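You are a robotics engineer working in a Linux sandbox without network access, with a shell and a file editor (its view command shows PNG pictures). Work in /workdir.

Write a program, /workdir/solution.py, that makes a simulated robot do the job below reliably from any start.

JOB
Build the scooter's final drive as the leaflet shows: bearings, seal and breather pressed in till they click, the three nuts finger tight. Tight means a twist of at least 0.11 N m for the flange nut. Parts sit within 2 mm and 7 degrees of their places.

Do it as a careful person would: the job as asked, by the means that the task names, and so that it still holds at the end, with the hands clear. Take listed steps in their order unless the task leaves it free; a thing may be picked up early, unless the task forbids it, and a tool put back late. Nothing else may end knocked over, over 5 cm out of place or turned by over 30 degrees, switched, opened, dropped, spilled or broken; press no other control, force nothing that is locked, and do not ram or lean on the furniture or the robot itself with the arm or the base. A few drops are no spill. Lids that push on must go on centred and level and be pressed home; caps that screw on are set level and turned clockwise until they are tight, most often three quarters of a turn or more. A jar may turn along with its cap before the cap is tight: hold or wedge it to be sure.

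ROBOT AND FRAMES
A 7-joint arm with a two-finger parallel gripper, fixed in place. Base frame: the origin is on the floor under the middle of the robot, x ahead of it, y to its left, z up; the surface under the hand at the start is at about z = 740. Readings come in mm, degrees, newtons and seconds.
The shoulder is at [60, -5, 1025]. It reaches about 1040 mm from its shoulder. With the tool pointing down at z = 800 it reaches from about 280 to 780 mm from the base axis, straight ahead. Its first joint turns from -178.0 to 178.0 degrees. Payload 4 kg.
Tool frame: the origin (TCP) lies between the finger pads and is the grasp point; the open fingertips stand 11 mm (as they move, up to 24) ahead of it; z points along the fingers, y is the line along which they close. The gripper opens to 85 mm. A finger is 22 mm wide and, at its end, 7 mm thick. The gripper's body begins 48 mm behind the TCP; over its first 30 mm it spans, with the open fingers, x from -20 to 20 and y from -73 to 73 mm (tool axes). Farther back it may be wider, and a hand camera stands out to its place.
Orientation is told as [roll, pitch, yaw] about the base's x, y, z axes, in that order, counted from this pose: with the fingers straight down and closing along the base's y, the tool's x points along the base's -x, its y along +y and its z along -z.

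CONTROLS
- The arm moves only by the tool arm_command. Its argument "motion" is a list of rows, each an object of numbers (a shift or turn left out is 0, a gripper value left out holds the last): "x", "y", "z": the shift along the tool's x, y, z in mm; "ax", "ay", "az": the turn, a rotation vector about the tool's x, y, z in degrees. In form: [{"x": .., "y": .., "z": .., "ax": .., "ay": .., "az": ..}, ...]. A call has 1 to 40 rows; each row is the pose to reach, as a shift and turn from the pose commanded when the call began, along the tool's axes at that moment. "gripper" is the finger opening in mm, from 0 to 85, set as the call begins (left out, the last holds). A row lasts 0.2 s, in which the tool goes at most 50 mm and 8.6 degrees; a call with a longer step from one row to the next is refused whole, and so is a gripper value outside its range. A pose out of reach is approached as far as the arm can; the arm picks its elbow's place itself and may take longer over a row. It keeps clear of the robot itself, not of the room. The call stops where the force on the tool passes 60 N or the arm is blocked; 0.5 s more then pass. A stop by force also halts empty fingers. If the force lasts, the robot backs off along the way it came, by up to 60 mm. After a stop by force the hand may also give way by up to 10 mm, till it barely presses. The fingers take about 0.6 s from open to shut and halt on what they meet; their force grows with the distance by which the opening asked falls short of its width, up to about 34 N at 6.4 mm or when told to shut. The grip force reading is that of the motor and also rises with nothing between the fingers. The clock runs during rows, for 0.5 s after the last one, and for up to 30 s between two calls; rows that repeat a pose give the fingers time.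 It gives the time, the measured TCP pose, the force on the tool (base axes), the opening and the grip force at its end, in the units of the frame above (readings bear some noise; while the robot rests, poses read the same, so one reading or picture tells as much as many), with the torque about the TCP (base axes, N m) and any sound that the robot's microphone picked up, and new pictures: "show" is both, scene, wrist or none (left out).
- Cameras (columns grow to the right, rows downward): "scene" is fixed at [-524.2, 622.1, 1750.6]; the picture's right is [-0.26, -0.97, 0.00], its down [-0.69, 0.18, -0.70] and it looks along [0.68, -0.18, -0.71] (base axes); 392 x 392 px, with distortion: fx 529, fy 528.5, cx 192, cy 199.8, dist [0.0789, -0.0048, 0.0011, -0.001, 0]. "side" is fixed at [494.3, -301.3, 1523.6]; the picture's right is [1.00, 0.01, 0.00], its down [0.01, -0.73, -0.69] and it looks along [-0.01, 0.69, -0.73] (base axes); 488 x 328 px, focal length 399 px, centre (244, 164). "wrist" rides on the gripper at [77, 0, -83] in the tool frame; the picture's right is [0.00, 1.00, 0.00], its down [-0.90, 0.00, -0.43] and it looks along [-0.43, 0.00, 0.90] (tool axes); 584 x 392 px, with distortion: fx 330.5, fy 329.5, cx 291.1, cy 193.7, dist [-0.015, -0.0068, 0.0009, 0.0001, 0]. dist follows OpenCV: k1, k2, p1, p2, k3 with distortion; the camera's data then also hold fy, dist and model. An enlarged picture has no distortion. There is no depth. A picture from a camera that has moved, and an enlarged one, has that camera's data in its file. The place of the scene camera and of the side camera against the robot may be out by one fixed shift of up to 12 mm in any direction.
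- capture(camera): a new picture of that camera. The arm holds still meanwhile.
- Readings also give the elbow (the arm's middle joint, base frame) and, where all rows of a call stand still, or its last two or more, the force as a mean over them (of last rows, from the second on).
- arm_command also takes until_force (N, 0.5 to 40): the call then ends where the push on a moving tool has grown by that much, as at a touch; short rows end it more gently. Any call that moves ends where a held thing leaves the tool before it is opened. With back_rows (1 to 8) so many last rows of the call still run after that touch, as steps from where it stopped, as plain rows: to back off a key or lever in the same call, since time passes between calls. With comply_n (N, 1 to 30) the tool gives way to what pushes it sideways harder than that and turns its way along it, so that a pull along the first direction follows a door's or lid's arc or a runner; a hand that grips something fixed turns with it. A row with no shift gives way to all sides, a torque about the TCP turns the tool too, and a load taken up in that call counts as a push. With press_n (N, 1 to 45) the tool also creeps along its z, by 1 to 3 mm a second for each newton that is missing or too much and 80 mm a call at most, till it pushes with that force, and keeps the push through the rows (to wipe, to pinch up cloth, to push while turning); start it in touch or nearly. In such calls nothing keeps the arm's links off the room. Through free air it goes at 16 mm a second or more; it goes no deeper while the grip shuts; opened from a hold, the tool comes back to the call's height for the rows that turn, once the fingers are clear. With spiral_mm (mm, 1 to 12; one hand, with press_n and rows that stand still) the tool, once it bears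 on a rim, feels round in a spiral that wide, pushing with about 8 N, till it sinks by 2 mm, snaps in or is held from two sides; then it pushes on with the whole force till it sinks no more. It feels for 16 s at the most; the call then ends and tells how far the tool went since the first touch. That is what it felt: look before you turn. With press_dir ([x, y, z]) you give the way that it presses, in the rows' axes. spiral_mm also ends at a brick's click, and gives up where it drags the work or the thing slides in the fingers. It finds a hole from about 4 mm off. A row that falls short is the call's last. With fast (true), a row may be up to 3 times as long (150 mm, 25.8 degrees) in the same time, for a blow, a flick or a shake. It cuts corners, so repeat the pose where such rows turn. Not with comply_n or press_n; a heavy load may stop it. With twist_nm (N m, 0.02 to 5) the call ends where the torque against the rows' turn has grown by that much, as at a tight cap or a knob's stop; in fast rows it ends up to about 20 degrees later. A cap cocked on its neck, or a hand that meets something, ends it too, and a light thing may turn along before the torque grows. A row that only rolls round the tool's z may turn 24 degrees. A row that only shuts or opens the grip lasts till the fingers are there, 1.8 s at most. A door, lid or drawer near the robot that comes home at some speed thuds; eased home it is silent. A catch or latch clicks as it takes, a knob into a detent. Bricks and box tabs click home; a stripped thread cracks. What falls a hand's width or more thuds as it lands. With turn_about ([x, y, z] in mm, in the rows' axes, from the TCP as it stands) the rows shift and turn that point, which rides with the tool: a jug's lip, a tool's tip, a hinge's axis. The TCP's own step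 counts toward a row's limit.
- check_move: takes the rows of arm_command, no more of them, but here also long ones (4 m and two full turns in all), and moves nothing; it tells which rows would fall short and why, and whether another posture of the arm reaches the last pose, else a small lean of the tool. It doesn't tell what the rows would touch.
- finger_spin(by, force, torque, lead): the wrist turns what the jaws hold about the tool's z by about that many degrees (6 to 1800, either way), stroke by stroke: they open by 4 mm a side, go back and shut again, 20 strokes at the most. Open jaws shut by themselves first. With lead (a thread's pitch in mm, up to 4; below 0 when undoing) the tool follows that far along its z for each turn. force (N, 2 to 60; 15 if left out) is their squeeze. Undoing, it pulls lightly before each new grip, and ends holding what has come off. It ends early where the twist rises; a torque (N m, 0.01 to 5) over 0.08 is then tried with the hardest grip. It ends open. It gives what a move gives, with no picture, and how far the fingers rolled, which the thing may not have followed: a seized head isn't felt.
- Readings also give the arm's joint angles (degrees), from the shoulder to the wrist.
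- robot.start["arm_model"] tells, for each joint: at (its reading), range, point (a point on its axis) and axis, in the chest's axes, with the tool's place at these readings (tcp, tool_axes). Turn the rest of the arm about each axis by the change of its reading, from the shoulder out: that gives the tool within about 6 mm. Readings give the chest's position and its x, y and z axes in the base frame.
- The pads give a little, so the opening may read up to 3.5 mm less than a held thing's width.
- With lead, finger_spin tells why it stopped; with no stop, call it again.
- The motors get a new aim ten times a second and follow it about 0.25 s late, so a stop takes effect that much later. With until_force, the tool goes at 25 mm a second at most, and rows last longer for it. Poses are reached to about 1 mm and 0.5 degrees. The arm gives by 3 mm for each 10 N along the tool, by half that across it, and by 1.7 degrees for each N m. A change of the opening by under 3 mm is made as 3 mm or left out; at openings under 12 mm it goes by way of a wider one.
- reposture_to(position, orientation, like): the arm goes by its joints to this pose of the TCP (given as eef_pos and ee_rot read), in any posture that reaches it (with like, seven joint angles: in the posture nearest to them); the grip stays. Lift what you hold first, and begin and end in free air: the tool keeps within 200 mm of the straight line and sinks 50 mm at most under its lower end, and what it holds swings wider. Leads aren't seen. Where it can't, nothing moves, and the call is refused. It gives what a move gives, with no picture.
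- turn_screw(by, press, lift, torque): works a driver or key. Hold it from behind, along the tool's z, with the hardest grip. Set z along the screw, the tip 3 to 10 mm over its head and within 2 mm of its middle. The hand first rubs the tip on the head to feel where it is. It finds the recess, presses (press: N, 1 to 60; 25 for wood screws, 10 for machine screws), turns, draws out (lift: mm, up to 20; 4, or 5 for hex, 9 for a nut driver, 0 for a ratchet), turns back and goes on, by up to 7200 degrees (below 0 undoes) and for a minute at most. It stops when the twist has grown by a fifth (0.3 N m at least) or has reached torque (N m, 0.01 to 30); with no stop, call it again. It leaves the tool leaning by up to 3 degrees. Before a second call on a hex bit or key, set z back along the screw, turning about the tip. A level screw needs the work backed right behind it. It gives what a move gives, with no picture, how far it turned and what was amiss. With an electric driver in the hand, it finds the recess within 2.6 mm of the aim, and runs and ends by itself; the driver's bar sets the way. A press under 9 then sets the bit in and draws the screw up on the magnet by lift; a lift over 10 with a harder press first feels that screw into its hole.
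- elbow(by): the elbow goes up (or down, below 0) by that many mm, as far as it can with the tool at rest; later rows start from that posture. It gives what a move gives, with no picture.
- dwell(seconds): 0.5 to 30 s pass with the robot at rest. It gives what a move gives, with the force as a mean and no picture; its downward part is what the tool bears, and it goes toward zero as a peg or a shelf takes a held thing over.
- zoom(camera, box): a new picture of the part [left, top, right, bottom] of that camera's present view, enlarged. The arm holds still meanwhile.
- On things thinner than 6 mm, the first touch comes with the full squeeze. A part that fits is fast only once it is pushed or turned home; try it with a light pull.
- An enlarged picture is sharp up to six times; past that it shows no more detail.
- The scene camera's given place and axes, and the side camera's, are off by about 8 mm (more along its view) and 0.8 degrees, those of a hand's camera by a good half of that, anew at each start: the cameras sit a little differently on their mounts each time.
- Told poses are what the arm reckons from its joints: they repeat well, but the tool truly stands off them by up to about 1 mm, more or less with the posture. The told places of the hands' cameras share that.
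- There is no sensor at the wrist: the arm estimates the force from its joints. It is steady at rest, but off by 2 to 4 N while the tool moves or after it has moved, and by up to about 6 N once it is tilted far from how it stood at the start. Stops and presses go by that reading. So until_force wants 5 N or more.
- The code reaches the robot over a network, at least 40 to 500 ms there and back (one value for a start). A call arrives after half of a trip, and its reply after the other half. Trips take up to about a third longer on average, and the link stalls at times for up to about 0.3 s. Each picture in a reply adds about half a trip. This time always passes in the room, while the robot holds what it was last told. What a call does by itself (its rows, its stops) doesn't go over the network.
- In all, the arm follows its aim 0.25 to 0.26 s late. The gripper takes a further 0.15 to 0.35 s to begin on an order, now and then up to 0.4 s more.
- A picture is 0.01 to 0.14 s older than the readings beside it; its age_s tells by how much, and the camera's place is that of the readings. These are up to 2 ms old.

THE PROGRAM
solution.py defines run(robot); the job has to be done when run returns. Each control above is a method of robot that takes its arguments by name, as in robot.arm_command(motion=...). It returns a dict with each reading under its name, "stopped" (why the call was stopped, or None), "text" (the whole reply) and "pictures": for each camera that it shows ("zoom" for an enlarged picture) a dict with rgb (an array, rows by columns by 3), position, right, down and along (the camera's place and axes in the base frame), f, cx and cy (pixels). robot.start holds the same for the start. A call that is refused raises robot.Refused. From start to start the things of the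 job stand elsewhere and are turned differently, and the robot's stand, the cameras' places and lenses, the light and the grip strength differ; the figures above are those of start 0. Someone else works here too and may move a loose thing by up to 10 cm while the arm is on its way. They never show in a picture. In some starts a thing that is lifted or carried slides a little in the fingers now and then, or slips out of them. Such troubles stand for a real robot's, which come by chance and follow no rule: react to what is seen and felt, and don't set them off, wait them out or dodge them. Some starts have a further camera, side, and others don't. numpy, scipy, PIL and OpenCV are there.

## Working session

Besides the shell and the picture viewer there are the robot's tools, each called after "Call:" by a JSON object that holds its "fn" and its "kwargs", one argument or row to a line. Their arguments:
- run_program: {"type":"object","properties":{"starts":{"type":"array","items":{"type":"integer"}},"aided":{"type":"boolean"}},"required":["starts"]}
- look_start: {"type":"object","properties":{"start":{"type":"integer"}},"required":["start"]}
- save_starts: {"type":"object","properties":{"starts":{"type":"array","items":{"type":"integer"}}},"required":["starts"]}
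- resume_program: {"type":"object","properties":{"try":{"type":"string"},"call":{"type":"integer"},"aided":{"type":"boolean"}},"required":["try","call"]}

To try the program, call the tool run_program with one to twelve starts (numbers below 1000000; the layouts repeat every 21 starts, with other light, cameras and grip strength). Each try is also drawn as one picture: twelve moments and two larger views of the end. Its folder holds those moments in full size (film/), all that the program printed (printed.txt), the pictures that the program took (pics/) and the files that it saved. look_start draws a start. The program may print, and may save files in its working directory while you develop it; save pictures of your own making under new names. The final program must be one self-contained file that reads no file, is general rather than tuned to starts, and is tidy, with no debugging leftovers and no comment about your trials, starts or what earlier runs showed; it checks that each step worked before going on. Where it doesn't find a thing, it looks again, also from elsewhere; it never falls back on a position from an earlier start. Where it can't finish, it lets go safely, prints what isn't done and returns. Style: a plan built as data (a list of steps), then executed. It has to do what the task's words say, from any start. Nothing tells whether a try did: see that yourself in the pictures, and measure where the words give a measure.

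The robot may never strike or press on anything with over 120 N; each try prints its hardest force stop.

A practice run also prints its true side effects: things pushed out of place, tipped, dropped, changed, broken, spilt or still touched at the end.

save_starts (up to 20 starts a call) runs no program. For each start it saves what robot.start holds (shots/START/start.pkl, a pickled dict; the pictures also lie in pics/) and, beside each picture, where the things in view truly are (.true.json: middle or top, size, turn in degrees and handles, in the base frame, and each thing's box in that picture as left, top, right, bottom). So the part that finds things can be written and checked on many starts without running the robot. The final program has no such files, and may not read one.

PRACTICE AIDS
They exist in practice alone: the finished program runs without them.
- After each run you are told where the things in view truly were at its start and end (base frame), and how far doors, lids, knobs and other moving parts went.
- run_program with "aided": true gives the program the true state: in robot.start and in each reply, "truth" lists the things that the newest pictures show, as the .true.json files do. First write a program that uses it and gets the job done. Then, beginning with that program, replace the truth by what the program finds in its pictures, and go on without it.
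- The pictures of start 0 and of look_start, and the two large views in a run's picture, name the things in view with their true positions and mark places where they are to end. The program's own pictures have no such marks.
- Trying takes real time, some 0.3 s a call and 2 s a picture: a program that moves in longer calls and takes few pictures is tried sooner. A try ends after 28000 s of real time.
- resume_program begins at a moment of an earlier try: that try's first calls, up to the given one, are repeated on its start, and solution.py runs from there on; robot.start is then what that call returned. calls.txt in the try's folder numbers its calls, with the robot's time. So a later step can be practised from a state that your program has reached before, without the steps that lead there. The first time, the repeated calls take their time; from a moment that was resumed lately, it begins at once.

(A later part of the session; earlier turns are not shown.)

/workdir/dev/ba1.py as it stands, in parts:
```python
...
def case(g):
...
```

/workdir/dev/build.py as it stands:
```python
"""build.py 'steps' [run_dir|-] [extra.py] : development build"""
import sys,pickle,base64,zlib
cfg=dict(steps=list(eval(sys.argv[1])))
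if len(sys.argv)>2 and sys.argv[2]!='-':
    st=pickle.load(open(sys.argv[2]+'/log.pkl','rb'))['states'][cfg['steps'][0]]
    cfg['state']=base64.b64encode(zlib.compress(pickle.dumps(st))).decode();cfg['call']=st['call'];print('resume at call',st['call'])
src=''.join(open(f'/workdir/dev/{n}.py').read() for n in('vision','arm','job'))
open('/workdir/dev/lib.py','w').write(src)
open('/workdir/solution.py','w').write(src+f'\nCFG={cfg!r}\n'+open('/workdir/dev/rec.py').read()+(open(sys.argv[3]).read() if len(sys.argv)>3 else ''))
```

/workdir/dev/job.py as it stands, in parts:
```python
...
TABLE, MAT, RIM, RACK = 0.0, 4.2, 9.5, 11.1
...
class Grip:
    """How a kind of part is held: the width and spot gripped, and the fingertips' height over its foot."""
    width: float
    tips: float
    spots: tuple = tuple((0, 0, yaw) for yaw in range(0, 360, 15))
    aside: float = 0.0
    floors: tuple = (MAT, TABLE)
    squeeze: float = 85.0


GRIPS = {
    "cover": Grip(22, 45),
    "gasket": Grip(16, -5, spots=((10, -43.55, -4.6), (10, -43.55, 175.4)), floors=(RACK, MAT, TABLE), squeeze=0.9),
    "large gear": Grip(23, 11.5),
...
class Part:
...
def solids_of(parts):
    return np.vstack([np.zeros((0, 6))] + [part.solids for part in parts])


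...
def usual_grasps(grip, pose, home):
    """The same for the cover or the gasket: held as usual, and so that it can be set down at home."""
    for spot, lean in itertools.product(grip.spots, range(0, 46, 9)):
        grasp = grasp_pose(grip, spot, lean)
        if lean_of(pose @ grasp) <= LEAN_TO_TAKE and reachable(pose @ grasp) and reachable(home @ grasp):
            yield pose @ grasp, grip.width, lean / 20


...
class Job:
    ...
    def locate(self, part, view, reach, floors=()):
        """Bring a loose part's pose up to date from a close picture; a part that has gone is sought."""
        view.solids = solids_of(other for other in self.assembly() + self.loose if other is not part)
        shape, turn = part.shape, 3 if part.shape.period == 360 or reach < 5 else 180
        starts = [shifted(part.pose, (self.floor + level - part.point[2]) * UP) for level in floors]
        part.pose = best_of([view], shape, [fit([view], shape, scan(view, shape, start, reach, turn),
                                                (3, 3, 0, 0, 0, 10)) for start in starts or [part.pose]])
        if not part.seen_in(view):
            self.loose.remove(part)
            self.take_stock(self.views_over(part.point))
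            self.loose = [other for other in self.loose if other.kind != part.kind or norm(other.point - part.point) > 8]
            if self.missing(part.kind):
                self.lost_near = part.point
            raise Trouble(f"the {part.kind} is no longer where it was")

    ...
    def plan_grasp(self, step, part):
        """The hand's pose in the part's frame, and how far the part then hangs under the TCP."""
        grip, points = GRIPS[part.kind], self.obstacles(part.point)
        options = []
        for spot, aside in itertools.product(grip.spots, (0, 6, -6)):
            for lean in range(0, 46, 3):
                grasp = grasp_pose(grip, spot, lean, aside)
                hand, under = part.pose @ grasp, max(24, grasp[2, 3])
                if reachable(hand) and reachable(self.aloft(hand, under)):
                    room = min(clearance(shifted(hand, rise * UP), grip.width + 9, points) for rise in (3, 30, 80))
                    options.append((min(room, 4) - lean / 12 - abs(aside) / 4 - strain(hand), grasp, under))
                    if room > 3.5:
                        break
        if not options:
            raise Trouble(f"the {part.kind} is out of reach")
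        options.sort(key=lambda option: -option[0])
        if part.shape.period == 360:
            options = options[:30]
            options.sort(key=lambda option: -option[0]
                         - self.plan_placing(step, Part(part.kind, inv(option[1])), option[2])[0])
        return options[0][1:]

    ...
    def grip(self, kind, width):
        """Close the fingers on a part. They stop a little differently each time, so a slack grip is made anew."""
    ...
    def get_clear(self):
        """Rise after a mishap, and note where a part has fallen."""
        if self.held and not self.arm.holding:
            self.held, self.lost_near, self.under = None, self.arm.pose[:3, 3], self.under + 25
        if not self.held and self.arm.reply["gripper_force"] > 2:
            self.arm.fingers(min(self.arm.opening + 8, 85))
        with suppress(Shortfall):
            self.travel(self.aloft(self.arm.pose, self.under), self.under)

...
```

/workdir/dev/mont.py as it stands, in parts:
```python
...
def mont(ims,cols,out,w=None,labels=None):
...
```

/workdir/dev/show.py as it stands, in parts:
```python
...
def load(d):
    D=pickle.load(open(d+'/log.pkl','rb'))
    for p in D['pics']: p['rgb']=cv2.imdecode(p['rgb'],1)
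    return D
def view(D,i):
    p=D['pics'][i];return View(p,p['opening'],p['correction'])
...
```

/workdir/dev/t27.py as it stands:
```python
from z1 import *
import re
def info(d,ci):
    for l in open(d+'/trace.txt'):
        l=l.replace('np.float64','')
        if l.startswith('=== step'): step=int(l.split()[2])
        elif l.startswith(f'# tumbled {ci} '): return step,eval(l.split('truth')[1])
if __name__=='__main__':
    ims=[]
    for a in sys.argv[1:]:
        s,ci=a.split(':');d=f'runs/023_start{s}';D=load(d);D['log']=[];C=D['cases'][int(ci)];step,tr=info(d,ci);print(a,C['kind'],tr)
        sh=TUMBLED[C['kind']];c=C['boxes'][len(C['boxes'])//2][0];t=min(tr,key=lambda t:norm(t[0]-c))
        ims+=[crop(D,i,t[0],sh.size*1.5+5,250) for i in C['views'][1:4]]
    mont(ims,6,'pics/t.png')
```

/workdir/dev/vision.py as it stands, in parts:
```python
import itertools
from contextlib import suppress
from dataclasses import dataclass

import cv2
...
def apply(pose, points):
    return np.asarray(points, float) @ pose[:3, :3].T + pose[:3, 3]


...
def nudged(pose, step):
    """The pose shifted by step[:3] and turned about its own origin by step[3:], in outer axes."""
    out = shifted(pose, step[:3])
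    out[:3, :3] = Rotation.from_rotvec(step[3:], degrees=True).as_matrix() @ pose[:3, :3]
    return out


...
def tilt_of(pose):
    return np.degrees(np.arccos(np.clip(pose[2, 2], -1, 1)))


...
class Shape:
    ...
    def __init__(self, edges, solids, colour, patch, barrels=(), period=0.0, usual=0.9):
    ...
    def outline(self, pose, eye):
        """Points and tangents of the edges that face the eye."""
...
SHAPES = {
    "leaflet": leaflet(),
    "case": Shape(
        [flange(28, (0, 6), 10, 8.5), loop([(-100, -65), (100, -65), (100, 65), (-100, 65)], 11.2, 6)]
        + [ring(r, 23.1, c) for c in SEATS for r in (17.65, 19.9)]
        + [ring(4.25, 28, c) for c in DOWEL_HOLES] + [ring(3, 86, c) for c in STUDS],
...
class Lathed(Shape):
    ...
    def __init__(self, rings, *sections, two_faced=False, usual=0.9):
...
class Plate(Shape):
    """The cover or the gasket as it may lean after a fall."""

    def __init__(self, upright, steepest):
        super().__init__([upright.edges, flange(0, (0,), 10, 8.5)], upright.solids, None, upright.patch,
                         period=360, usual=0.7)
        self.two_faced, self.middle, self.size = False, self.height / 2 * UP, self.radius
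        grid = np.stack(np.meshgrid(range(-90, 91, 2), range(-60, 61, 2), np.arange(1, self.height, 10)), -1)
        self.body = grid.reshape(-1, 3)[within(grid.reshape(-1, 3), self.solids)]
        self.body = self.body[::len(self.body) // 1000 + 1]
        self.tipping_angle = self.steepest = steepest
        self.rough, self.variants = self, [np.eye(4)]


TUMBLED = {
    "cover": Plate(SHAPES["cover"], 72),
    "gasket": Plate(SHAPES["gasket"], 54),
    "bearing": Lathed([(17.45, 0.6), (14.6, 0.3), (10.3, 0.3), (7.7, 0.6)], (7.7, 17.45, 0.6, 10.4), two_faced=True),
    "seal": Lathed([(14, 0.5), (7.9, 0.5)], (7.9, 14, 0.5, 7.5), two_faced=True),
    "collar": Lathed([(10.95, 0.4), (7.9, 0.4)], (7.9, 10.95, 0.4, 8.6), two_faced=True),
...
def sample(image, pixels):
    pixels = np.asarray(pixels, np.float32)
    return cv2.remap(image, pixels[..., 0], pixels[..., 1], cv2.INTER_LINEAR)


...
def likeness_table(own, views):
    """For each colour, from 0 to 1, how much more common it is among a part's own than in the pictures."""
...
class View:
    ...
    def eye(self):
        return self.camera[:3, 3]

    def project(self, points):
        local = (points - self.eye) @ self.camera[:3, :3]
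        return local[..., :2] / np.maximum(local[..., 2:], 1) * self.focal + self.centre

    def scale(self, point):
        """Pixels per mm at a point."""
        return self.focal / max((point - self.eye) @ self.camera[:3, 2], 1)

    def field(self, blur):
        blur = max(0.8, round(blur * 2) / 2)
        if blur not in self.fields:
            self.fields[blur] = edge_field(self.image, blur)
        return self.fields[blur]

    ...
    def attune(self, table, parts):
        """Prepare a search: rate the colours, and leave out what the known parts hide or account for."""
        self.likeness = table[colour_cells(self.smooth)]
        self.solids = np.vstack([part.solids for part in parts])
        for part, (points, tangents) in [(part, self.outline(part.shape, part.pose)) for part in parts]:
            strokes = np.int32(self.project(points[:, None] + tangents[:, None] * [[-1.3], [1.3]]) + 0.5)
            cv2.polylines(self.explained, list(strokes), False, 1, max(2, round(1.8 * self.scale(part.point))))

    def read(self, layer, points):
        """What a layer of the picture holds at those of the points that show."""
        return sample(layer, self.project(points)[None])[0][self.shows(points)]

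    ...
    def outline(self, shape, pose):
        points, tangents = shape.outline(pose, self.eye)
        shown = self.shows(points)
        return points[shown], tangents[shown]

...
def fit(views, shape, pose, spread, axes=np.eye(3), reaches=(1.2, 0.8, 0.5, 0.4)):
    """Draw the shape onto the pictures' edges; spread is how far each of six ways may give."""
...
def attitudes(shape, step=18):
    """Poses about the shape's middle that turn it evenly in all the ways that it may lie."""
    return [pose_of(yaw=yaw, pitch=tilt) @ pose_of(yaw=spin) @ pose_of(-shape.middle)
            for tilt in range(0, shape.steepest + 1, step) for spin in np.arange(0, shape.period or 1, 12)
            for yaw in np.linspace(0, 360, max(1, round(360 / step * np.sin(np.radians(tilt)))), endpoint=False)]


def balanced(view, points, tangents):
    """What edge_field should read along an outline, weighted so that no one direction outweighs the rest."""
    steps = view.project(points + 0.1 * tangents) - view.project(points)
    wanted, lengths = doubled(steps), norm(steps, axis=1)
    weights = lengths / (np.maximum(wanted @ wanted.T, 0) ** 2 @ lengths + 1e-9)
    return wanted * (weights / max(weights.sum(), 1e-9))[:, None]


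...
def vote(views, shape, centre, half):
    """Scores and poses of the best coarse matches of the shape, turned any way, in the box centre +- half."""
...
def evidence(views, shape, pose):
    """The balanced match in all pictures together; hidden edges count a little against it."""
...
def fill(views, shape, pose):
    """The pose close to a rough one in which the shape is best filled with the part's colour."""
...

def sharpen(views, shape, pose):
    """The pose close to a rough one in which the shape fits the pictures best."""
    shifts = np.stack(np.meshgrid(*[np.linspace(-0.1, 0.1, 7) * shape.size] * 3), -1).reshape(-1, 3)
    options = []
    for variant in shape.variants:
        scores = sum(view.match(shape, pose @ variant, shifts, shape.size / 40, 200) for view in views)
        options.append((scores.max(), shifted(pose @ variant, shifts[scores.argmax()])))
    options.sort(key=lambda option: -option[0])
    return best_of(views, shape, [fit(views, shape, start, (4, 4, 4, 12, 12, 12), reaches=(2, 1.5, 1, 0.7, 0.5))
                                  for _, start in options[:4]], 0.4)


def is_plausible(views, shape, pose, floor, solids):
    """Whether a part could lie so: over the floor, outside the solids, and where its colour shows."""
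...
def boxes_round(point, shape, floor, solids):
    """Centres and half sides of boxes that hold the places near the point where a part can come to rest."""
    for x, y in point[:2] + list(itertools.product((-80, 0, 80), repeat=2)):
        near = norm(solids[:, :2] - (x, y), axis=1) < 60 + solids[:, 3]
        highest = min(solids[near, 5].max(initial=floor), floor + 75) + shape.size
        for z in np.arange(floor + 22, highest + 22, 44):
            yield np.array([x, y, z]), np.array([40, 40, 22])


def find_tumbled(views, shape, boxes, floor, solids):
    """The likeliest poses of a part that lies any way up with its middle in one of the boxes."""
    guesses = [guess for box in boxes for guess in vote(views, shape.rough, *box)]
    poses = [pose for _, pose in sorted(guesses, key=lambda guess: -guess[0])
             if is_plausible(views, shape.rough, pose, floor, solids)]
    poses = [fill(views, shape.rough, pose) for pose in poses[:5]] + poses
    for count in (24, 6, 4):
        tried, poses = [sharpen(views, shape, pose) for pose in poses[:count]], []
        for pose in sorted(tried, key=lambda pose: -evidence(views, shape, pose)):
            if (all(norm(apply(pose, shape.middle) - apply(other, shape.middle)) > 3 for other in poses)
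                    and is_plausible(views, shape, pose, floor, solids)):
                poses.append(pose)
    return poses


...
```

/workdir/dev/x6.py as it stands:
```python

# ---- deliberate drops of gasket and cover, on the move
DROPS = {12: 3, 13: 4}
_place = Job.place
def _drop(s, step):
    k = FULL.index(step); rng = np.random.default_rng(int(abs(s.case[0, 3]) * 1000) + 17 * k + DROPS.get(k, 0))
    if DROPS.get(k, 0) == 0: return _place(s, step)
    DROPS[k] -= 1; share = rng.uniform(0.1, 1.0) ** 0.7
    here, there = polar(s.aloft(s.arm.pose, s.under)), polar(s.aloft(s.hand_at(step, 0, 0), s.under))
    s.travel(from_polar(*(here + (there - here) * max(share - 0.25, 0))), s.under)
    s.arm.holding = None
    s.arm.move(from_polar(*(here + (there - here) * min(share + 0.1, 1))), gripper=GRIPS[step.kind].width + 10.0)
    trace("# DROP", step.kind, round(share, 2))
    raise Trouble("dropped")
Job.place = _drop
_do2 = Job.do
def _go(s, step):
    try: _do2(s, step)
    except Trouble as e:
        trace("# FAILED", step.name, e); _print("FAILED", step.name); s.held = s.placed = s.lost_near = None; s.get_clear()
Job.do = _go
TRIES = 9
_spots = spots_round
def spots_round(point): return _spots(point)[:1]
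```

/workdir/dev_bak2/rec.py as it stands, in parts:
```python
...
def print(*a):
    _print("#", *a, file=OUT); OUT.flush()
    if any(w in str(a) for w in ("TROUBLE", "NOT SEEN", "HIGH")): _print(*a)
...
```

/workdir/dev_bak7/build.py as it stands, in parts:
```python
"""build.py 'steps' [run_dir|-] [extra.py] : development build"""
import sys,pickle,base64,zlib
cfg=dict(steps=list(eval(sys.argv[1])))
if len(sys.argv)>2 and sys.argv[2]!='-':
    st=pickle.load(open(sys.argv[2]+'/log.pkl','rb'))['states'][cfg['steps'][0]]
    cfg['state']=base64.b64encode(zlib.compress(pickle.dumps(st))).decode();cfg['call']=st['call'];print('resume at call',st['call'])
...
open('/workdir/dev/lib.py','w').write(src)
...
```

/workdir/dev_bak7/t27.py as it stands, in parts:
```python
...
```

```bash
cd /workdir; python3 - <<'EOF'
import re
s=open('dev/job.py').read()
s=s.replace("for spot, aside in itertools.product(grip.spots, (0, 6, -6)):","for spot, aside in itertools.product(grip.spots, (0,) if part.shape.period == 360 else (0, 6, -6)):")
open('dev/job.py','w').write(s)
EOF
python3 dev/build.py "range(0,19)"
cat > dev/t36.py <<'EOF'
"""plate cases of run 028"""
from t27 import *
import time
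def cases(s,run='028'):
    d=f'runs/{run}_start{s}';D=load(d);seen=[]
    for ci,C in enumerate(D['cases']):
        if not C['found']: continue
        P=C['found'][0]
        if any(norm(P[:3,3]-Q[:3,3])<4 for Q in seen): continue
        seen.append(P)
        step,tr=info(d,ci);st=D['states'][step];case=st['d']['case'];sh=TUMBLED[C['kind']]
        loose=[(a,b) for a,b in st['loose'] if a!=C['kind']]
        parts=[Part(*p) for p in [('case',case)]+[(a,case@b) for a,b in st['built'].values()]+loose]
        V=[view(D,i) for i in C['views']];W=[view(D,C['views'][-1]+k) for k in (1,2,3)]
        T=likeness_table(st['d']['colours'][C['kind']],V)
        for v in V+W:v.attune(T,parts)
        point=np.mean([b[0] for b in C['boxes']],0);point[:2]=(np.min([b[0] for b in C['boxes']],0)+np.max([b[0] for b in C['boxes']],0))[:2]/2;point[2]=C['floor']+15
        yield f'{s}:{ci}',C['kind'],sh,V,W,P,point,C['floor'],solids_of(parts)
if __name__=='__main__':
    ims=[]
    for s in sys.argv[1:]:
        for name,kind,sh,V,W,P,point,floor,solids in cases(int(s)):
            print(name,kind,(apply(P,sh.middle)-point).round())
            if name in('0:0','0:4','8:1','8:8','17:0','17:9'):
                ims+=[np.uint8(V[0].image),cv2.cvtColor(np.uint8(V[0].likeness*255),cv2.COLOR_GRAY2RGB)]
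    mont(ims,4,'pics/t.png',400)
EOF
python3 dev/t36.py 0 8 17
```

```text
0:0 gasket [-58.  59.  17.]
0:1 gasket [-33.  65.   7.]
0:2 gasket [-25.  42.  -5.]
0:3 cover [-25.  29.  42.]
0:4 cover [-43.  55.  46.]
0:5 cover [-11.  17.  42.]
0:6 cover [-46.  37.  19.]
8:0 gasket [-19.  21.  13.]
8:1 gasket [-8.  2.  5.]
8:8 cover [-62.  56.  31.]
8:9 cover [-50.  57.  33.]
8:10 cover [-35.  33.  26.]
8:11 cover [-32.  39.  33.]
17:0 gasket [25. 73.  6.]
17:8 cover [-5. 45. 23.]
17:9 cover [ 6. 49. 50.]
17:10 cover [-8. 57. 23.]
17:11 cover [-4. 75. 43.]
```

View /workdir/pics/t.png

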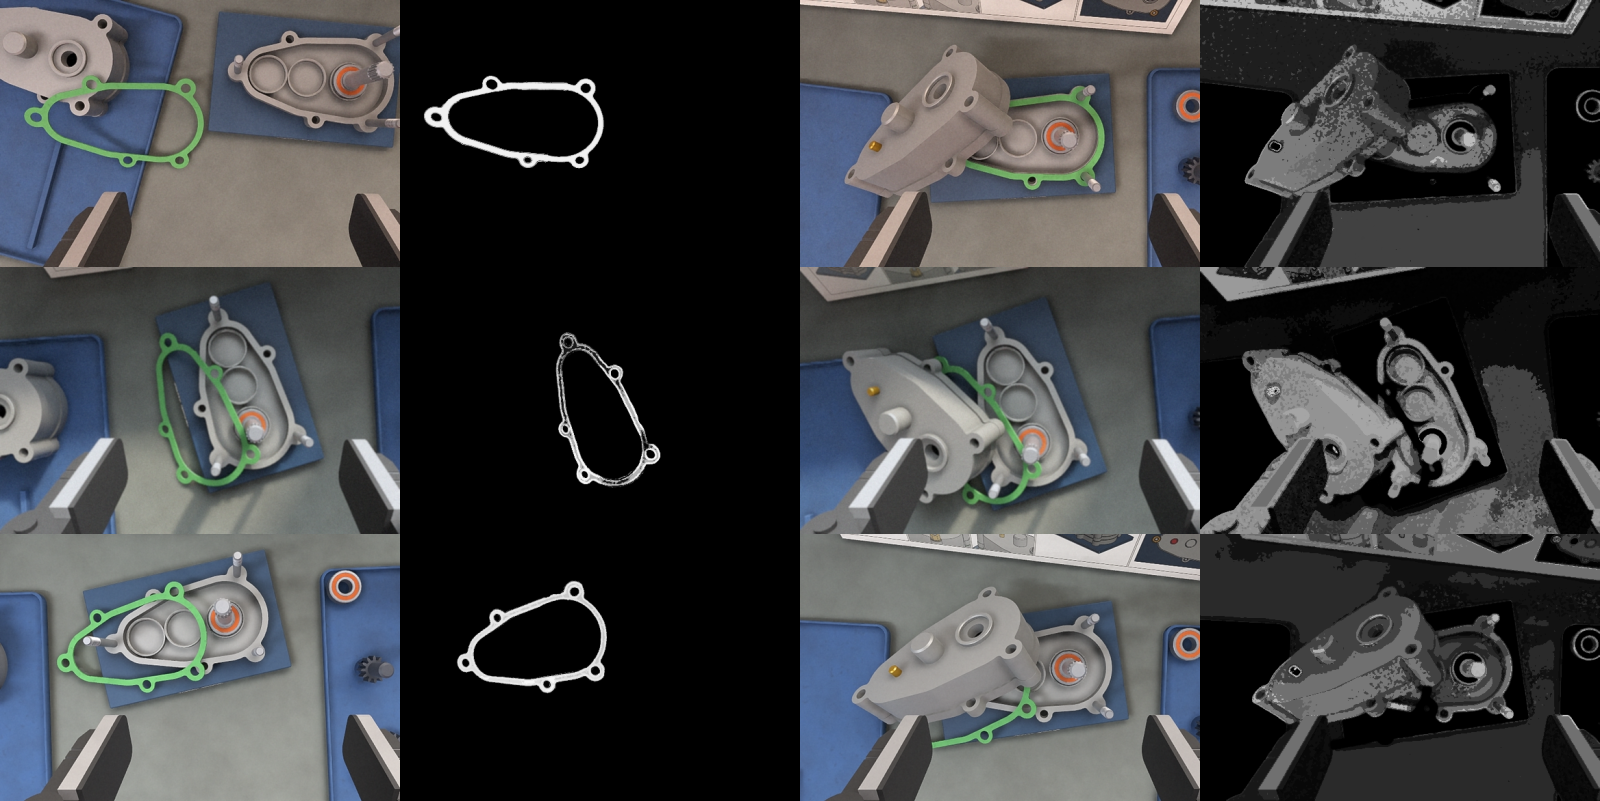

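```bash
cd /workdir; cat > dev/t37.py <<'EOF'
from t36 import *
import copy
def err(sh,A,B): return norm(apply(A,sh.body)-apply(B,sh.body),axis=1).max()
for s in sys.argv[1:]:
    for name,kind,sh,V,W,P,point,floor,solids in cases(int(s)):
        r=copy.copy(sh);r.edges=sh.edges[::3];t=time.time()
        G=[g for z in (22,66) for g in vote(V,r,np.array([*point[:2],floor+z]),np.array([100,100,22]))]
        G.sort(key=lambda g:-g[0])
        print(name,kind,round(tilt_of(P)),'%.0fs'%(time.time()-t),[(round(float(g[0]),2),round(err(sh,g[1],P))) for g in G[:6]],'plaus',is_plausible(V,sh,P,floor,solids),flush=True)
        pickle.dump(G,open(f'/tmp/G_{name}.pkl','wb'))
EOF
(python3 dev/t37.py 0 3 5 > /tmp/a.txt 2>&1 & python3 dev/t37.py 8 17 13 > /tmp/b.txt 2>&1 & sleep 420; cat /tmp/a.txt /tmp/b.txt)
```

```text
0:0 gasket 24 47s [(0.31, 44), (0.25, 39), (0.23, 31), (0.22, 103), (0.22, 104), (0.2, 111)] plaus True
0:1 gasket 10 47s [(0.33, 49), (0.28, 194), (0.27, 98), (0.26, 89), (0.26, 188), (0.25, 178)] plaus True
0:2 gasket 4 47s [(0.43, 25), (0.27, 82), (0.25, 92), (0.25, 69), (0.25, 94), (0.23, 107)] plaus True
0:3 cover 27 51s [(0.59, 19), (0.57, 15), (0.45, 60), (0.43, 197), (0.42, 68), (0.42, 150)] plaus True
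0:4 cover 46 48s [(0.34, 38), (0.34, 52), (0.31, 85), (0.3, 160), (0.29, 163), (0.29, 181)] plaus True
0:5 cover 26 47s [(0.63, 16), (0.6, 18), (0.48, 192), (0.47, 173), (0.44, 162), (0.44, 42)] plaus True
0:6 cover 0 46s [(0.7, 12), (0.6, 17), (0.58, 61), (0.56, 192), (0.55, 149), (0.54, 170)] plaus True
3:0 gasket 22 46s [(0.37, 37), (0.31, 84), (0.26, 116), (0.26, 27), (0.22, 191), (0.21, 161)] plaus True
8:0 gasket 19 47s [(0.34, 13), (0.28, 206), (0.27, 41), (0.24, 86), (0.22, 205), (0.22, 187)] plaus True
8:1 gasket 22 47s [(0.26, 20), (0.25, 199), (0.23, 139), (0.23, 62), (0.22, 38), (0.21, 212)] plaus True
8:8 cover 22 50s [(0.48, 17), (0.43, 15), (0.42, 165), (0.41, 184), (0.4, 193), (0.4, 95)] plaus True
8:9 cover 11 52s [(0.55, 26), (0.5, 23), (0.45, 100), (0.45, 166), (0.43, 120), (0.43, 158)] plaus True
8:10 cover 1 49s [(0.69, 17), (0.59, 31), (0.59, 54), (0.55, 120), (0.54, 191), (0.51, 163)] plaus True
8:11 cover 11 47s [(0.67, 36), (0.62, 21), (0.57, 178), (0.51, 53), (0.5, 206), (0.48, 198)] plaus True
17:0 gasket 11 44s [(0.35, 20), (0.31, 77), (0.29, 65), (0.29, 96), (0.27, 70), (0.25, 115)] plaus True
17:8 cover 3 49s [(0.72, 23), (0.62, 15), (0.56, 94), (0.55, 57), (0.54, 173), (0.53, 201)] plaus True
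```

```bash
cd /workdir; cat > dev/t38.py <<'EOF'
from t36 import *
import os
def err(sh,A,B): return norm(apply(A,sh.body)-apply(B,sh.body),axis=1).max()
def anneal(views,shape,pose,N=300):
    rng=np.random.default_rng(0)
    for blur in (5,4,3.5,3,2.5,2,1.5,1.2,1,0.7,0.5):
        steps=rng.normal(0,blur,(N,6))*(1.5,1.5,1.5,1.5,1.5,1);turns=Rotation.from_rotvec(steps[:,3:],degrees=True).as_matrix()
        scores=0
        for view in views:
            points,tangents=(each[::3] for each in view.outline(shape,pose))
            if len(points)<12: continue
            moved=(points-pose[:3,3])@turns.transpose(0,2,1)+pose[:3,3]+steps[:,None,:3]
            scores=scores+(sample(view.field(blur/2*view.scale(pose[:3,3])),view.project(moved))*balanced(view,points,tangents)).sum((1,2))
        pose=nudged(pose,steps[np.argsort(scores)[-N//30:]].mean(0))
    return pose
if __name__=='__main__':
  for s in sys.argv[1:]:
    for name,kind,sh,V,W,P,point,floor,solids in cases(int(s)):
        if not os.path.exists(f'/tmp/G_{name}.pkl'): continue
        G=pickle.load(open(f'/tmp/G_{name}.pkl','rb'));t=time.time()
        A=[fit(V,sh,g[1],(30,30,30,20,20,20),reaches=(16,12,12,9,9,6,6,4,3,2,1.5,1,0.7)) for g in G[:2]];t1=time.time()
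        B=[fit(V,sh,anneal(V,sh,g[1]),(4,4,4,12,12,12),reaches=(2,1.5,1,0.7,0.5)) for g in G[:2]];t2=time.time()
        f=lambda R:[(round(err(sh,Q,P)),round(float(evidence(V,sh,Q)),2)) for Q in R]
        print(name,kind,[round(err(sh,g[1],P)) for g in G[:2]],'fit %.0fs'%(t1-t),f(A),'anneal %.0fs'%(t2-t1),f(B),flush=True)
EOF
sleep 200; (python3 dev/t38.py 0 3 5 > /tmp/c.txt 2>&1 & python3 dev/t38.py 8 17 13 > /tmp/d.txt 2>&1 ; sleep 45; cat /tmp/c.txt /tmp/d.txt; tail -n 8 /tmp/a.txt /tmp/b.txt)
```

```text
0:0 gasket [44, 39] fit 3s [(0, 0.87), (0, 0.87)] anneal 5s [(0, 0.87), (0, 0.87)]
0:1 gasket [49, 194] fit 4s [(14, 0.53), (197, 0.15)] anneal 5s [(0, 0.87), (201, 0.25)]
0:2 gasket [25, 82] fit 3s [(0, 0.94), (65, 0.29)] anneal 6s [(0, 0.94), (26, 0.56)]
0:3 cover [19, 15] fit 4s [(0, 0.85), (0, 0.85)] anneal 5s [(0, 0.85), (0, 0.85)]
0:4 cover [38, 52] fit 3s [(42, 0.05), (41, 0.05)] anneal 5s [(0, 0.72), (0, 0.72)]
0:5 cover [16, 18] fit 3s [(0, 0.84), (0, 0.84)] anneal 5s [(0, 0.84), (0, 0.84)]
0:6 cover [12, 17] fit 2s [(0, 0.87), (0, 0.87)] anneal 3s [(0, 0.87), (0, 0.87)]
3:0 gasket [37, 84] fit 3s [(0, 0.92), (69, 0.17)] anneal 5s [(0, 0.92), (55, 0.47)]
3:2 gasket [14, 61] fit 4s [(0, 0.92), (57, 0.13)] anneal 5s [(0, 0.92), (42, 0.2)]
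3:3 cover [26, 70] fit 3s [(0, 0.79), (0, 0.79)] anneal 5s [(0, 0.79), (45, 0.33)]
3:4 cover [13, 70] fit 3s [(0, 0.8), (0, 0.8)] anneal 5s [(0, 0.8), (44, 0.34)]
3:6 cover [16, 76] fit 3s [(0, 0.83), (63, 0.32)] anneal 5s [(0, 0.83), (52, 0.36)]
5:0 gasket [20, 52] fit 3s [(0, 0.91), (0, 0.91)] anneal 5s [(0, 0.91), (18, 0.61)]
5:1 gasket [34, 32] fit 3s [(15, 0.48), (0, 0.93)] anneal 3s [(0, 0.93), (0, 0.93)]
8:0 gasket [13, 206] fit 3s [(0, 0.85), (203, 0.12)] anneal 5s [(0, 0.85), (181, 0.21)]
8:1 gasket [20, 199] fit 4s [(10, 0.43), (191, 0.19)] anneal 6s [(0, 0.75), (199, 0.19)]
8:8 cover [17, 15] fit 3s [(0, 0.66), (0, 0.66)] anneal 4s [(0, 0.66), (0, 0.66)]
8:9 cover [26, 23] fit 3s [(0, 0.71), (0, 0.71)] anneal 4s [(0, 0.7), (0, 0.7)]
8:10 cover [17, 31] fit 3s [(0, 0.82), (0, 0.82)] anneal 4s [(0, 0.82), (0, 0.82)]
8:11 cover [36, 21] fit 3s [(0, 0.76), (0, 0.76)] anneal 4s [(0, 0.76), (0, 0.76)]
17:0 gasket [20, 77] fit 4s [(0, 0.89), (69, 0.19)] anneal 6s [(0, 0.89), (71, 0.2)]
17:8 cover [23, 15] fit 2s [(0, 0.9), (0, 0.9)] anneal 3s [(0, 0.9), (0, 0.9)]
17:9 cover [17, 121] fit 3s [(0, 0.77), (127, 0.01)] anneal 4s [(0, 0.77), (116, 0.1)]
17:10 cover [22, 43] fit 3s [(0, 0.89), (0, 0.89)] anneal 4s [(0, 0.89), (0, 0.89)]
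17:11 cover [12, 10] fit 3s [(0, 0.8), (0, 0.8)] anneal 4s [(0, 0.8), (0, 0.8)]
13:0 gasket [9, 60] fit 3s [(0, 0.93), (57, 0.12)] anneal 5s [(0, 0.93), (0, 0.93)]
13:1 gasket [37, 45] fit 3s [(0, 0.94), (0, 0.94)] anneal 4s [(0, 0.94), (0, 0.94)]
13:2 gasket [26, 206] fit 3s [(0, 0.91), (207, 0.16)] anneal 5s [(0, 0.91), (205, 0.19)]
==> /tmp/a.txt <==
3:0 gasket 22 46s [(0.37, 37), (0.31, 84), (0.26, 116), (0.26, 27), (0.22, 191), (0.21, 161)] plaus True
3:2 gasket 24 48s [(0.41, 14), (0.31, 61), (0.3, 42), (0.28, 84), (0.22, 112), (0.21, 95)] plaus True
3:3 cover 18 53s [(0.54, 26), (0.45, 70), (0.43, 78), (0.4, 150), (0.38, 224), (0.37, 91)] plaus True
3:4 cover 18 51s [(0.52, 13), (0.45, 70), (0.4, 80), (0.39, 227), (0.38, 199), (0.36, 205)] plaus True
3:6 cover 11 49s [(0.6, 16), (0.46, 76), (0.45, 126), (0.43, 169), (0.42, 155), (0.42, 70)] plaus True
5:0 gasket 5 45s [(0.37, 20), (0.25, 52), (0.23, 380), (0.22, 56), (0.21, 201), (0.21, 275)] plaus True
5:1 gasket 4 86s [(0.43, 34), (0.4, 32), (0.28, 57), (0.26, 161), (0.25, 102), (0.25, 197)] plaus True
5:2 gasket 7 78s [(0.28, 50), (0.27, 252), (0.24, 267), (0.22, 71), (0.22, 335), (0.21, 260)] plaus True

==> /tmp/b.txt <==
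17:8 cover 3 49s [(0.72, 23), (0.62, 15), (0.56, 94), (0.55, 57), (0.54, 173), (0.53, 201)] plaus True
17:9 cover 42 49s [(0.36, 17), (0.32, 121), (0.32, 31), (0.3, 113), (0.3, 164), (0.3, 138)] plaus True
17:10 cover 3 53s [(0.65, 22), (0.6, 43), (0.59, 12), (0.52, 177), (0.52, 96), (0.51, 204)] plaus True
17:11 cover 38 49s [(0.4, 12), (0.39, 10), (0.33, 153), (0.33, 182), (0.31, 204), (0.31, 171)] plaus True
13:0 gasket 3 47s [(0.35, 9), (0.22, 60), (0.22, 84), (0.22, 250), (0.21, 165), (0.2, 191)] plaus True
13:1 gasket 1 44s [(0.35, 37), (0.27, 45), (0.24, 229), (0.23, 109), (0.22, 197), (0.21, 241)] plaus True
13:2 gasket 9 88s [(0.36, 26), (0.27, 206), (0.23, 134), (0.23, 232), (0.22, 61), (0.21, 278)] plaus True
13:3 cover 1 78s [(0.66, 27), (0.58, 9), (0.52, 90), (0.5, 148), (0.49, 204), (0.47, 177)] plaus True
```

```bash
cd /workdir; python3 - <<'EOF'
s=open('dev/vision.py').read()
s=s.replace('''def sharpen(views, shape, pose):''','''def anneal(views, shape, pose):
    """The pose to which ever smaller random steps, in ever sharper pictures, lead a large shape."""
    random = np.random.default_rng(0)
    for spread in (5, 4, 3.5, 3, 2.5, 2, 1.5, 1.2, 1, 0.7, 0.5):
        steps, scores = random.normal(0, spread, (300, 6)) * (1.5, 1.5, 1.5, 1.5, 1.5, 1), np.zeros(300)
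        turns = Rotation.from_rotvec(-steps[:, 3:], degrees=True).as_matrix()
        for view in views:
            points, tangents = (each[::3] for each in view.outline(shape, pose))
            if len(points) > 12:
                pixels = view.project((points - pose[:3, 3]) @ turns + pose[:3, 3] + steps[:, None, :3])
                field = view.field(spread / 2 * view.scale(pose[:3, 3]))
                scores += (sample(field, pixels) * balanced(view, points, tangents)).sum((1, 2))
        pose = nudged(pose, steps[scores.argsort()[-10:]].mean(0))
    return pose


def sharpen(views, shape, pose):''')
s=s.replace('''    for x, y in point[:2] + list(itertools.product((-80, 0, 80), repeat=2)):
        near = norm(solids[:, :2] - (x, y), axis=1) < 60 + solids[:, 3]
        highest = min(solids[near, 5].max(initial=floor), floor + 75) + shape.size
        for z in np.arange(floor + 22, highest + 22, 44):
            yield np.array([x, y, z]), np.array([40, 40, 22])''','''    side, ticks = (110, [0]) if isinstance(shape, Plate) else (40, [-80, 0, 80])
    for x, y in point[:2] + list(itertools.product(ticks, repeat=2)):
        near = norm(solids[:, :2] - (x, y), axis=1) < side + 20 + solids[:, 3]
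        highest = min(solids[near, 5].max(initial=floor), floor + 75) + min(shape.size, 50)
        for z in np.arange(floor + 22, highest + 22, 44):
            yield np.array([x, y, z]), np.array([side, side, 22])''')
s=s.replace('''    poses = [pose for _, pose in sorted(guesses, key=lambda guess: -guess[0])
             if is_plausible(views, shape.rough, pose, floor, solids)]
    poses = [fill(views, shape.rough, pose) for pose in poses[:5]] + poses
''','''    poses = [pose for _, pose in sorted(guesses, key=lambda guess: -guess[0])]
    if isinstance(shape, Plate):
        poses = [anneal(views, shape, pose) for pose in poses[:6]]
    else:
        poses = [pose for pose in poses if is_plausible(views, shape.rough, pose, floor, solids)]
        poses = [fill(views, shape.rough, pose) for pose in poses[:5]] + poses
''')
s=s.replace('''                         period=360, usual=0.7)
''','''                         period=360, usual=0.85)
''')
s=s.replace('''        self.rough, self.variants = self, [np.eye(4)]


TUMBLED''','''        self.rough, self.variants = copy(self), [np.eye(4)]
        self.rough.edges = self.edges[::3]


TUMBLED''')
s=s.replace("from contextlib import suppress\n","from contextlib import suppress\nfrom copy import copy\n")
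open('dev/vision.py','w').write(s)
EOF
for s in 17 8; do sed -n '/=== step 12/,/=== step 13/p' runs/028_start$s/trace.txt | grep -B9 -A2 -m2 "missed" | cut -c1-230; echo; done
```

```text
103 336s arm 5 {} t 250.0 [530.0, 64.8, 887.2] [3.9, 8.2, -82.7] F [-1.6, 2.5, 1.6] w 25.6 0.1 e 1374  
104 340s arm 5 {'until_force': 7} t 255.3 [532.3, 71.7, 785.1] [4.0, 8.2, -82.7] F [-0.8, 2.0, 3.5] w 25.6 0.0 e 1328  stopped in row 5: FORCE
105 341s arm 2 {} t 256.5 [532.3, 71.5, 785.1] [3.9, 8.2, -82.7] F [-0.7, 1.9, 3.4] w 25.6 0.2 e 1328  
106 343s arm 3 {'gripper': 15.1} t 258.3 [532.4, 71.5, 785.1] [3.9, 8.2, -82.7] F [-0.7, 1.7, 3.1] w 15.6 0.0 e 1328  
107 345s arm 3 {'gripper': 25.0} t 260.0 [532.4, 71.5, 785.1] [3.9, 8.2, -82.7] F [-0.8, 1.9, 3.2] w 25.6 0.0 e 1328  
108 347s arm 3 {'gripper': 14.95} t 261.8 [532.4, 71.5, 785.1] [3.9, 8.2, -82.7] F [-0.7, 1.8, 3.3] w 15.6 0.0 e 1328  
109 348s arm 3 {'gripper': 25.0} t 263.5 [532.4, 71.5, 785.1] [3.9, 8.2, -82.7] F [-0.8, 1.8, 3.2] w 25.6 0.0 e 1328  
110 350s arm 3 {'gripper': 14.8} t 265.1 [532.4, 71.5, 785.2] [3.9, 8.2, -82.7] F [-0.8, 1.8, 3.2] w 14.4 0.1 e 1328  
111 352s arm 3 {'gripper': 25.0} t 266.9 [532.4, 71.5, 785.2] [3.9, 8.2, -82.7] F [-0.7, 1.9, 3.1] w 25.6 0.1 e 1328  
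# TROUBLE the fingers missed the gasket
112 353s arm 6 {} t 268.8 [532.3, 71.2, 961.5] [4.0, 8.2, -82.7] F [-0.1, 0.8, 2.0] w 25.6 0.1 e 1394  
113 354s arm 3 {} t 270.1 [573.6, 78.1, 1000.7] [-0.2, 0.1, -82.7] F [-0.6, 3.2, 3.2] w 25.6 0.1 e 1373  
--
132 439s arm 3 {} t 335.1 [564.3, 102.9, 962.3] [0.2, 0.0, -48.5] F [-1.4, 2.2, 3.3] w 85.2 0.1 e 1365  
133 441s arm 6 {'gripper': 25.0} t 337.0 [574.1, 82.1, 961.6] [-0.1, 0.1, -82.8] F [-1.1, 2.3, 2.3] w 25.6 0.1 e 1369  
134 441s arm 5 {} t 338.8 [529.3, 75.2, 887.2] [3.7, -0.7, -82.8] F [-0.4, 2.1, 4.4] w 25.6 0.0 e 1381  
135 444s arm 5 {'until_force': 7} t 344.1 [531.8, 74.5, 784.3] [3.7, -0.7, -82.8] F [-0.6, 0.9, 2.7] w 25.6 0.1 e 1337  stopped in row 5: FORCE
136 446s arm 2 {} t 345.2 [531.8, 74.6, 784.3] [3.7, -0.7, -82.8] F [-0.5, 0.9, 2.7] w 25.6 0.0 e 1336  
137 447s arm 3 {'gripper': 15.1} t 347.0 [531.8, 74.6, 784.4] [3.7, -0.7, -82.8] F [-0.8, 1.0, 2.6] w 15.6 0.0 e 1337  
138 448s arm 3 {'gripper': 25.0} t 348.8 [531.8, 74.6, 784.3] [3.7, -0.7, -82.8] F [-1.4, 1.2, 3.0] w 25.6 0.0 e 1336  
139 450s arm 3 {'gripper': 14.95} t 350.5 [531.8, 74.6, 784.4] [3.7, -0.7, -82.8] F [-1.0, 1.5, 2.7] w 14.4 0.1 e 1336  
140 451s arm 3 {'gripper': 25.0} t 352.3 [531.8, 74.6, 784.4] [3.7, -0.7, -82.8] F [-0.8, 1.3, 2.6] w 25.6 0.1 e 1336  
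# TROUBLE the fingers missed the gasket
141 452s arm 6 {} t 354.2 [531.5, 74.9, 962.0] [3.7, -0.7, -82.8] F [-0.7, 0.7, 2.2] w 25.6 0.0 e 1399  
142 454s arm 3 {} t 355.6 [573.1, 81.0, 1001.5] [0.2, 0.1, -82.7] F [-0.1, 2.2, 2.4] w 25.6 0.1 e 1377  

148 448s arm 7 {} t 331.8 [346.1, 392.3, 863.1] [22.2, 1.3, -120.0] F [1.4, 2.7, 0.7] w 25.2 0.1 e 1363  
149 451s arm 5 {'until_force': 7} t 336.7 [358.6, 385.7, 769.0] [22.0, 1.2, -120.0] F [1.9, 0.8, 0.5] w 25.2 0.0 e 1316  stopped in row 4: FORCE
150 451s arm 2 {} t 337.7 [358.3, 386.1, 769.0] [22.1, 1.3, -120.0] F [1.8, 0.9, 0.1] w 25.2 0.0 e 1316  
151 453s arm 3 {'gripper': 15.1} t 339.3 [358.3, 386.1, 769.0] [22.1, 1.3, -120.0] F [1.8, 1.1, -0.3] w 15.1 0.1 e 1316  
152 454s arm 3 {'gripper': 25.0} t 340.9 [358.3, 386.1, 769.0] [22.1, 1.3, -120.0] F [1.8, 1.2, -0.4] w 25.2 0.0 e 1316  
153 456s arm 3 {'gripper': 14.95} t 342.6 [358.3, 386.1, 769.0] [22.1, 1.3, -120.0] F [1.7, 1.2, -0.4] w 15.1 0.1 e 1316  
154 457s arm 3 {'gripper': 25.0} t 344.2 [358.3, 386.1, 769.0] [22.1, 1.3, -120.0] F [1.8, 1.1, -0.3] w 25.2 0.2 e 1316  
155 459s arm 3 {'gripper': 14.8} t 345.6 [358.3, 386.1, 769.0] [22.1, 1.3, -120.0] F [1.8, 1.2, -0.3] w 14.4 0.1 e 1316  
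156 460s arm 3 {'gripper': 25.0} t 347.2 [358.3, 386.1, 769.0] [22.1, 1.3, -120.0] F [1.7, 1.1, -0.4] w 25.2 0.0 e 1316  
# TROUBLE the fingers missed the gasket
157 461s arm 6 {} t 349.0 [357.6, 385.8, 961.0] [22.1, 1.4, -120.0] F [0.1, 1.4, -0.1] w 25.2 0.0 e 1394  
158 462s arm 4 {} t 350.4 [378.0, 411.4, 1000.8] [0.2, 0.3, -120.2] F [1.1, 2.3, -0.2] w 25.2 0.0 e 1385  
--
# find_fallen (([408.2, 373.3, 760.1], 23, -116), 'case', [6.0, -51.0, 19.0]) cpu 28
# plan_cross_grasp (array([ 52., 489., 760.,   8.,   2.,  23.]), 16, 'room -1.9', 'low -10.5') cpu 0
177 545s arm 3 {} t 407.9 [392.5, 376.4, 961.2] [0.2, 0.1, -11.3] F [0.6, 1.3, 0.1] w 85.0 0.1 e 1371  
178 547s arm 15 {'gripper': 25.0} t 411.5 [365.6, 420.1, 960.8] [-0.2, 0.2, -120.1] F [1.4, 0.0, -0.4] w 24.8 0.2 e 1379  
179 548s arm 7 {} t 413.5 [345.7, 392.6, 862.5] [22.7, 1.9, -120.2] F [2.2, 1.9, 0.0] w 24.8 0.1 e 1362  
180 551s arm 5 {'until_force': 7} t 418.4 [359.4, 386.5, 769.0] [22.6, 1.8, -120.2] F [0.9, 1.3, 1.7] w 24.8 0.0 e 1316  stopped in row 4: FORCE
181 552s arm 2 {} t 419.4 [358.1, 386.4, 769.1] [22.6, 1.9, -120.1] F [0.8, 1.4, 0.8] w 24.8 0.1 e 1316  
182 553s arm 3 {'gripper': 15.1} t 421.0 [358.2, 386.4, 769.1] [22.6, 1.9, -120.2] F [0.9, 1.4, 0.7] w 14.8 0.1 e 1316  
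183 554s arm 3 {'gripper': 25.0} t 422.6 [358.2, 386.4, 769.1] [22.6, 1.9, -120.2] F [0.9, 1.4, 0.7] w 24.8 0.1 e 1316  
# TROUBLE the fingers missed the gasket
184 555s arm 6 {} t 424.4 [358.2, 386.5, 960.8] [22.6, 1.9, -120.2] F [1.3, 1.3, 0.4] w 24.8 0.0 e 1395  
185 555s arm 4 {} t 425.9 [377.2, 410.5, 1000.3] [0.0, 0.0, -120.4] F [0.0, 2.3, -1.2] w 24.8 0.0 e 1386  
```

```bash
cd /workdir; python3 - <<'EOF'
s=open('dev/vision.py').read()
s=s.replace("def __init__(self, upright, steepest):","def __init__(self, upright):")
s=s.replace("self.tipping_angle = self.steepest = steepest","self.tipping_angle = self.steepest = 54")
s=s.replace('Plate(SHAPES["cover"], 72)','Plate(SHAPES["cover"])').replace('Plate(SHAPES["gasket"], 54)','Plate(SHAPES["gasket"])')
s=s.replace("np.arange(0, shape.period or 1, 12)","np.arange(0, shape.period or 1, 15)")
open('dev/vision.py','w').write(s)
s=open('dev/job.py').read()
s=s.replace('''    squeeze: float = 85.0

''','''    squeeze: float = 85.0
    spare_spots: tuple = ()

''',1)
s=s.replace('''floors=(RACK, MAT, TABLE), squeeze=0.9),''','''floors=(RACK, MAT, TABLE), squeeze=0.9,
                   spare_spots=((-24.2, 37.5, 18.2), (-24.2, 37.5, 198.2))),''')
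s=s.replace("itertools.product(grip.spots, range(0, 46, 9))","itertools.product(grip.spots + grip.spare_spots, range(0, 46, 9))")
s=s.replace("self.held, self.lost_near, self.under = None, self.arm.pose[:3, 3], self.under + 25","self.held, self.lost_near, self.under = None, apply(self.arm.pose, self.held.middle), self.under + 25")
s=s.replace('''            self.loose = [other for other in self.loose if other.kind != part.kind or norm(other.point - part.point) > 8]
''','''            self.loose = [other for other in self.loose
                          if other.kind != part.kind or norm(other.point - part.point) > 8]
''')
open('dev/job.py','w').write(s)
s=open('dev/x6.py').read()
s=s.replace("DROPS = {12: 3, 13: 4}","DROPS = {12: 2, 13: 2}")
open('dev/x6.py','w').write(s)
EOF
python3 dev/build.py "[0,4,12,13]" - dev/x6.py; python3 dev/lint.py dev/lib.py
cat > dev/t39.py <<'EOF'
from t38 import *
for a in sys.argv[1:]:
    for name,kind,sh,V,W,P,point,floor,solids in cases(int(a.split(':')[0])):
        if name!=a: continue
        t=time.time();R=find_tumbled(V,sh,boxes_round(point,sh,floor,solids),floor,solids);t1=time.time()
        C=W+V[:2];Q=find_tumbled(C,sh,[(apply(R[0],sh.middle),np.full(3,sh.size/2))],floor,solids)
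        f=lambda V,R:[(round(err(sh,Q,P),1),round(float(evidence(V,sh,Q)),2)) for Q in R]
        print(name,kind,'%.0fs'%(t1-t),f(V,R),'%.0fs'%(time.time()-t1),f(C,Q),flush=True)
EOF
(python3 dev/t39.py 0:4 0:1 5:2 > /tmp/c.txt 2>&1 & python3 dev/t39.py 8:1 17:9 8:8 > /tmp/d.txt 2>&1 ; sleep 20; cat /tmp/c.txt /tmp/d.txt)
```

```text
undefined set()
unused ['run']
Lathed {'solids', 'radius'}
Plate {'solids', 'radius', 'height'}
long lines [] lines 2008
0:4 cover 63s [(np.float64(0.0), 0.72), (np.float64(173.1), 0.08), (np.float64(123.0), 0.03)] 20s [(np.float64(0.3), 0.75), (np.float64(72.4), 0.08)]
0:1 gasket 56s [(np.float64(0.1), 0.87)] 24s [(np.float64(0.6), 0.89), (np.float64(199.0), 0.23)]
8:1 gasket 83s [(np.float64(0.0), 0.75)] 22s [(np.float64(0.6), 0.79)]
17:9 cover 40s [(np.float64(0.0), 0.77), (np.float64(174.7), 0.08), (np.float64(173.3), 0.07)] 17s [(np.float64(0.3), 0.79), (np.float64(131.6), 0.12), (np.float64(81.4), 0.1), (np.float64(93.9), 0.05)]
8:8 cover 38s [(np.float64(0.0), 0.66), (np.float64(24.7), 0.31), (np.float64(86.1), 0.07)] 16s [(np.float64(1.1), 0.74), (np.float64(18.8), 0.43), (np.float64(99.0), 0.13), (np.float64(94.8), 0.09)]
```

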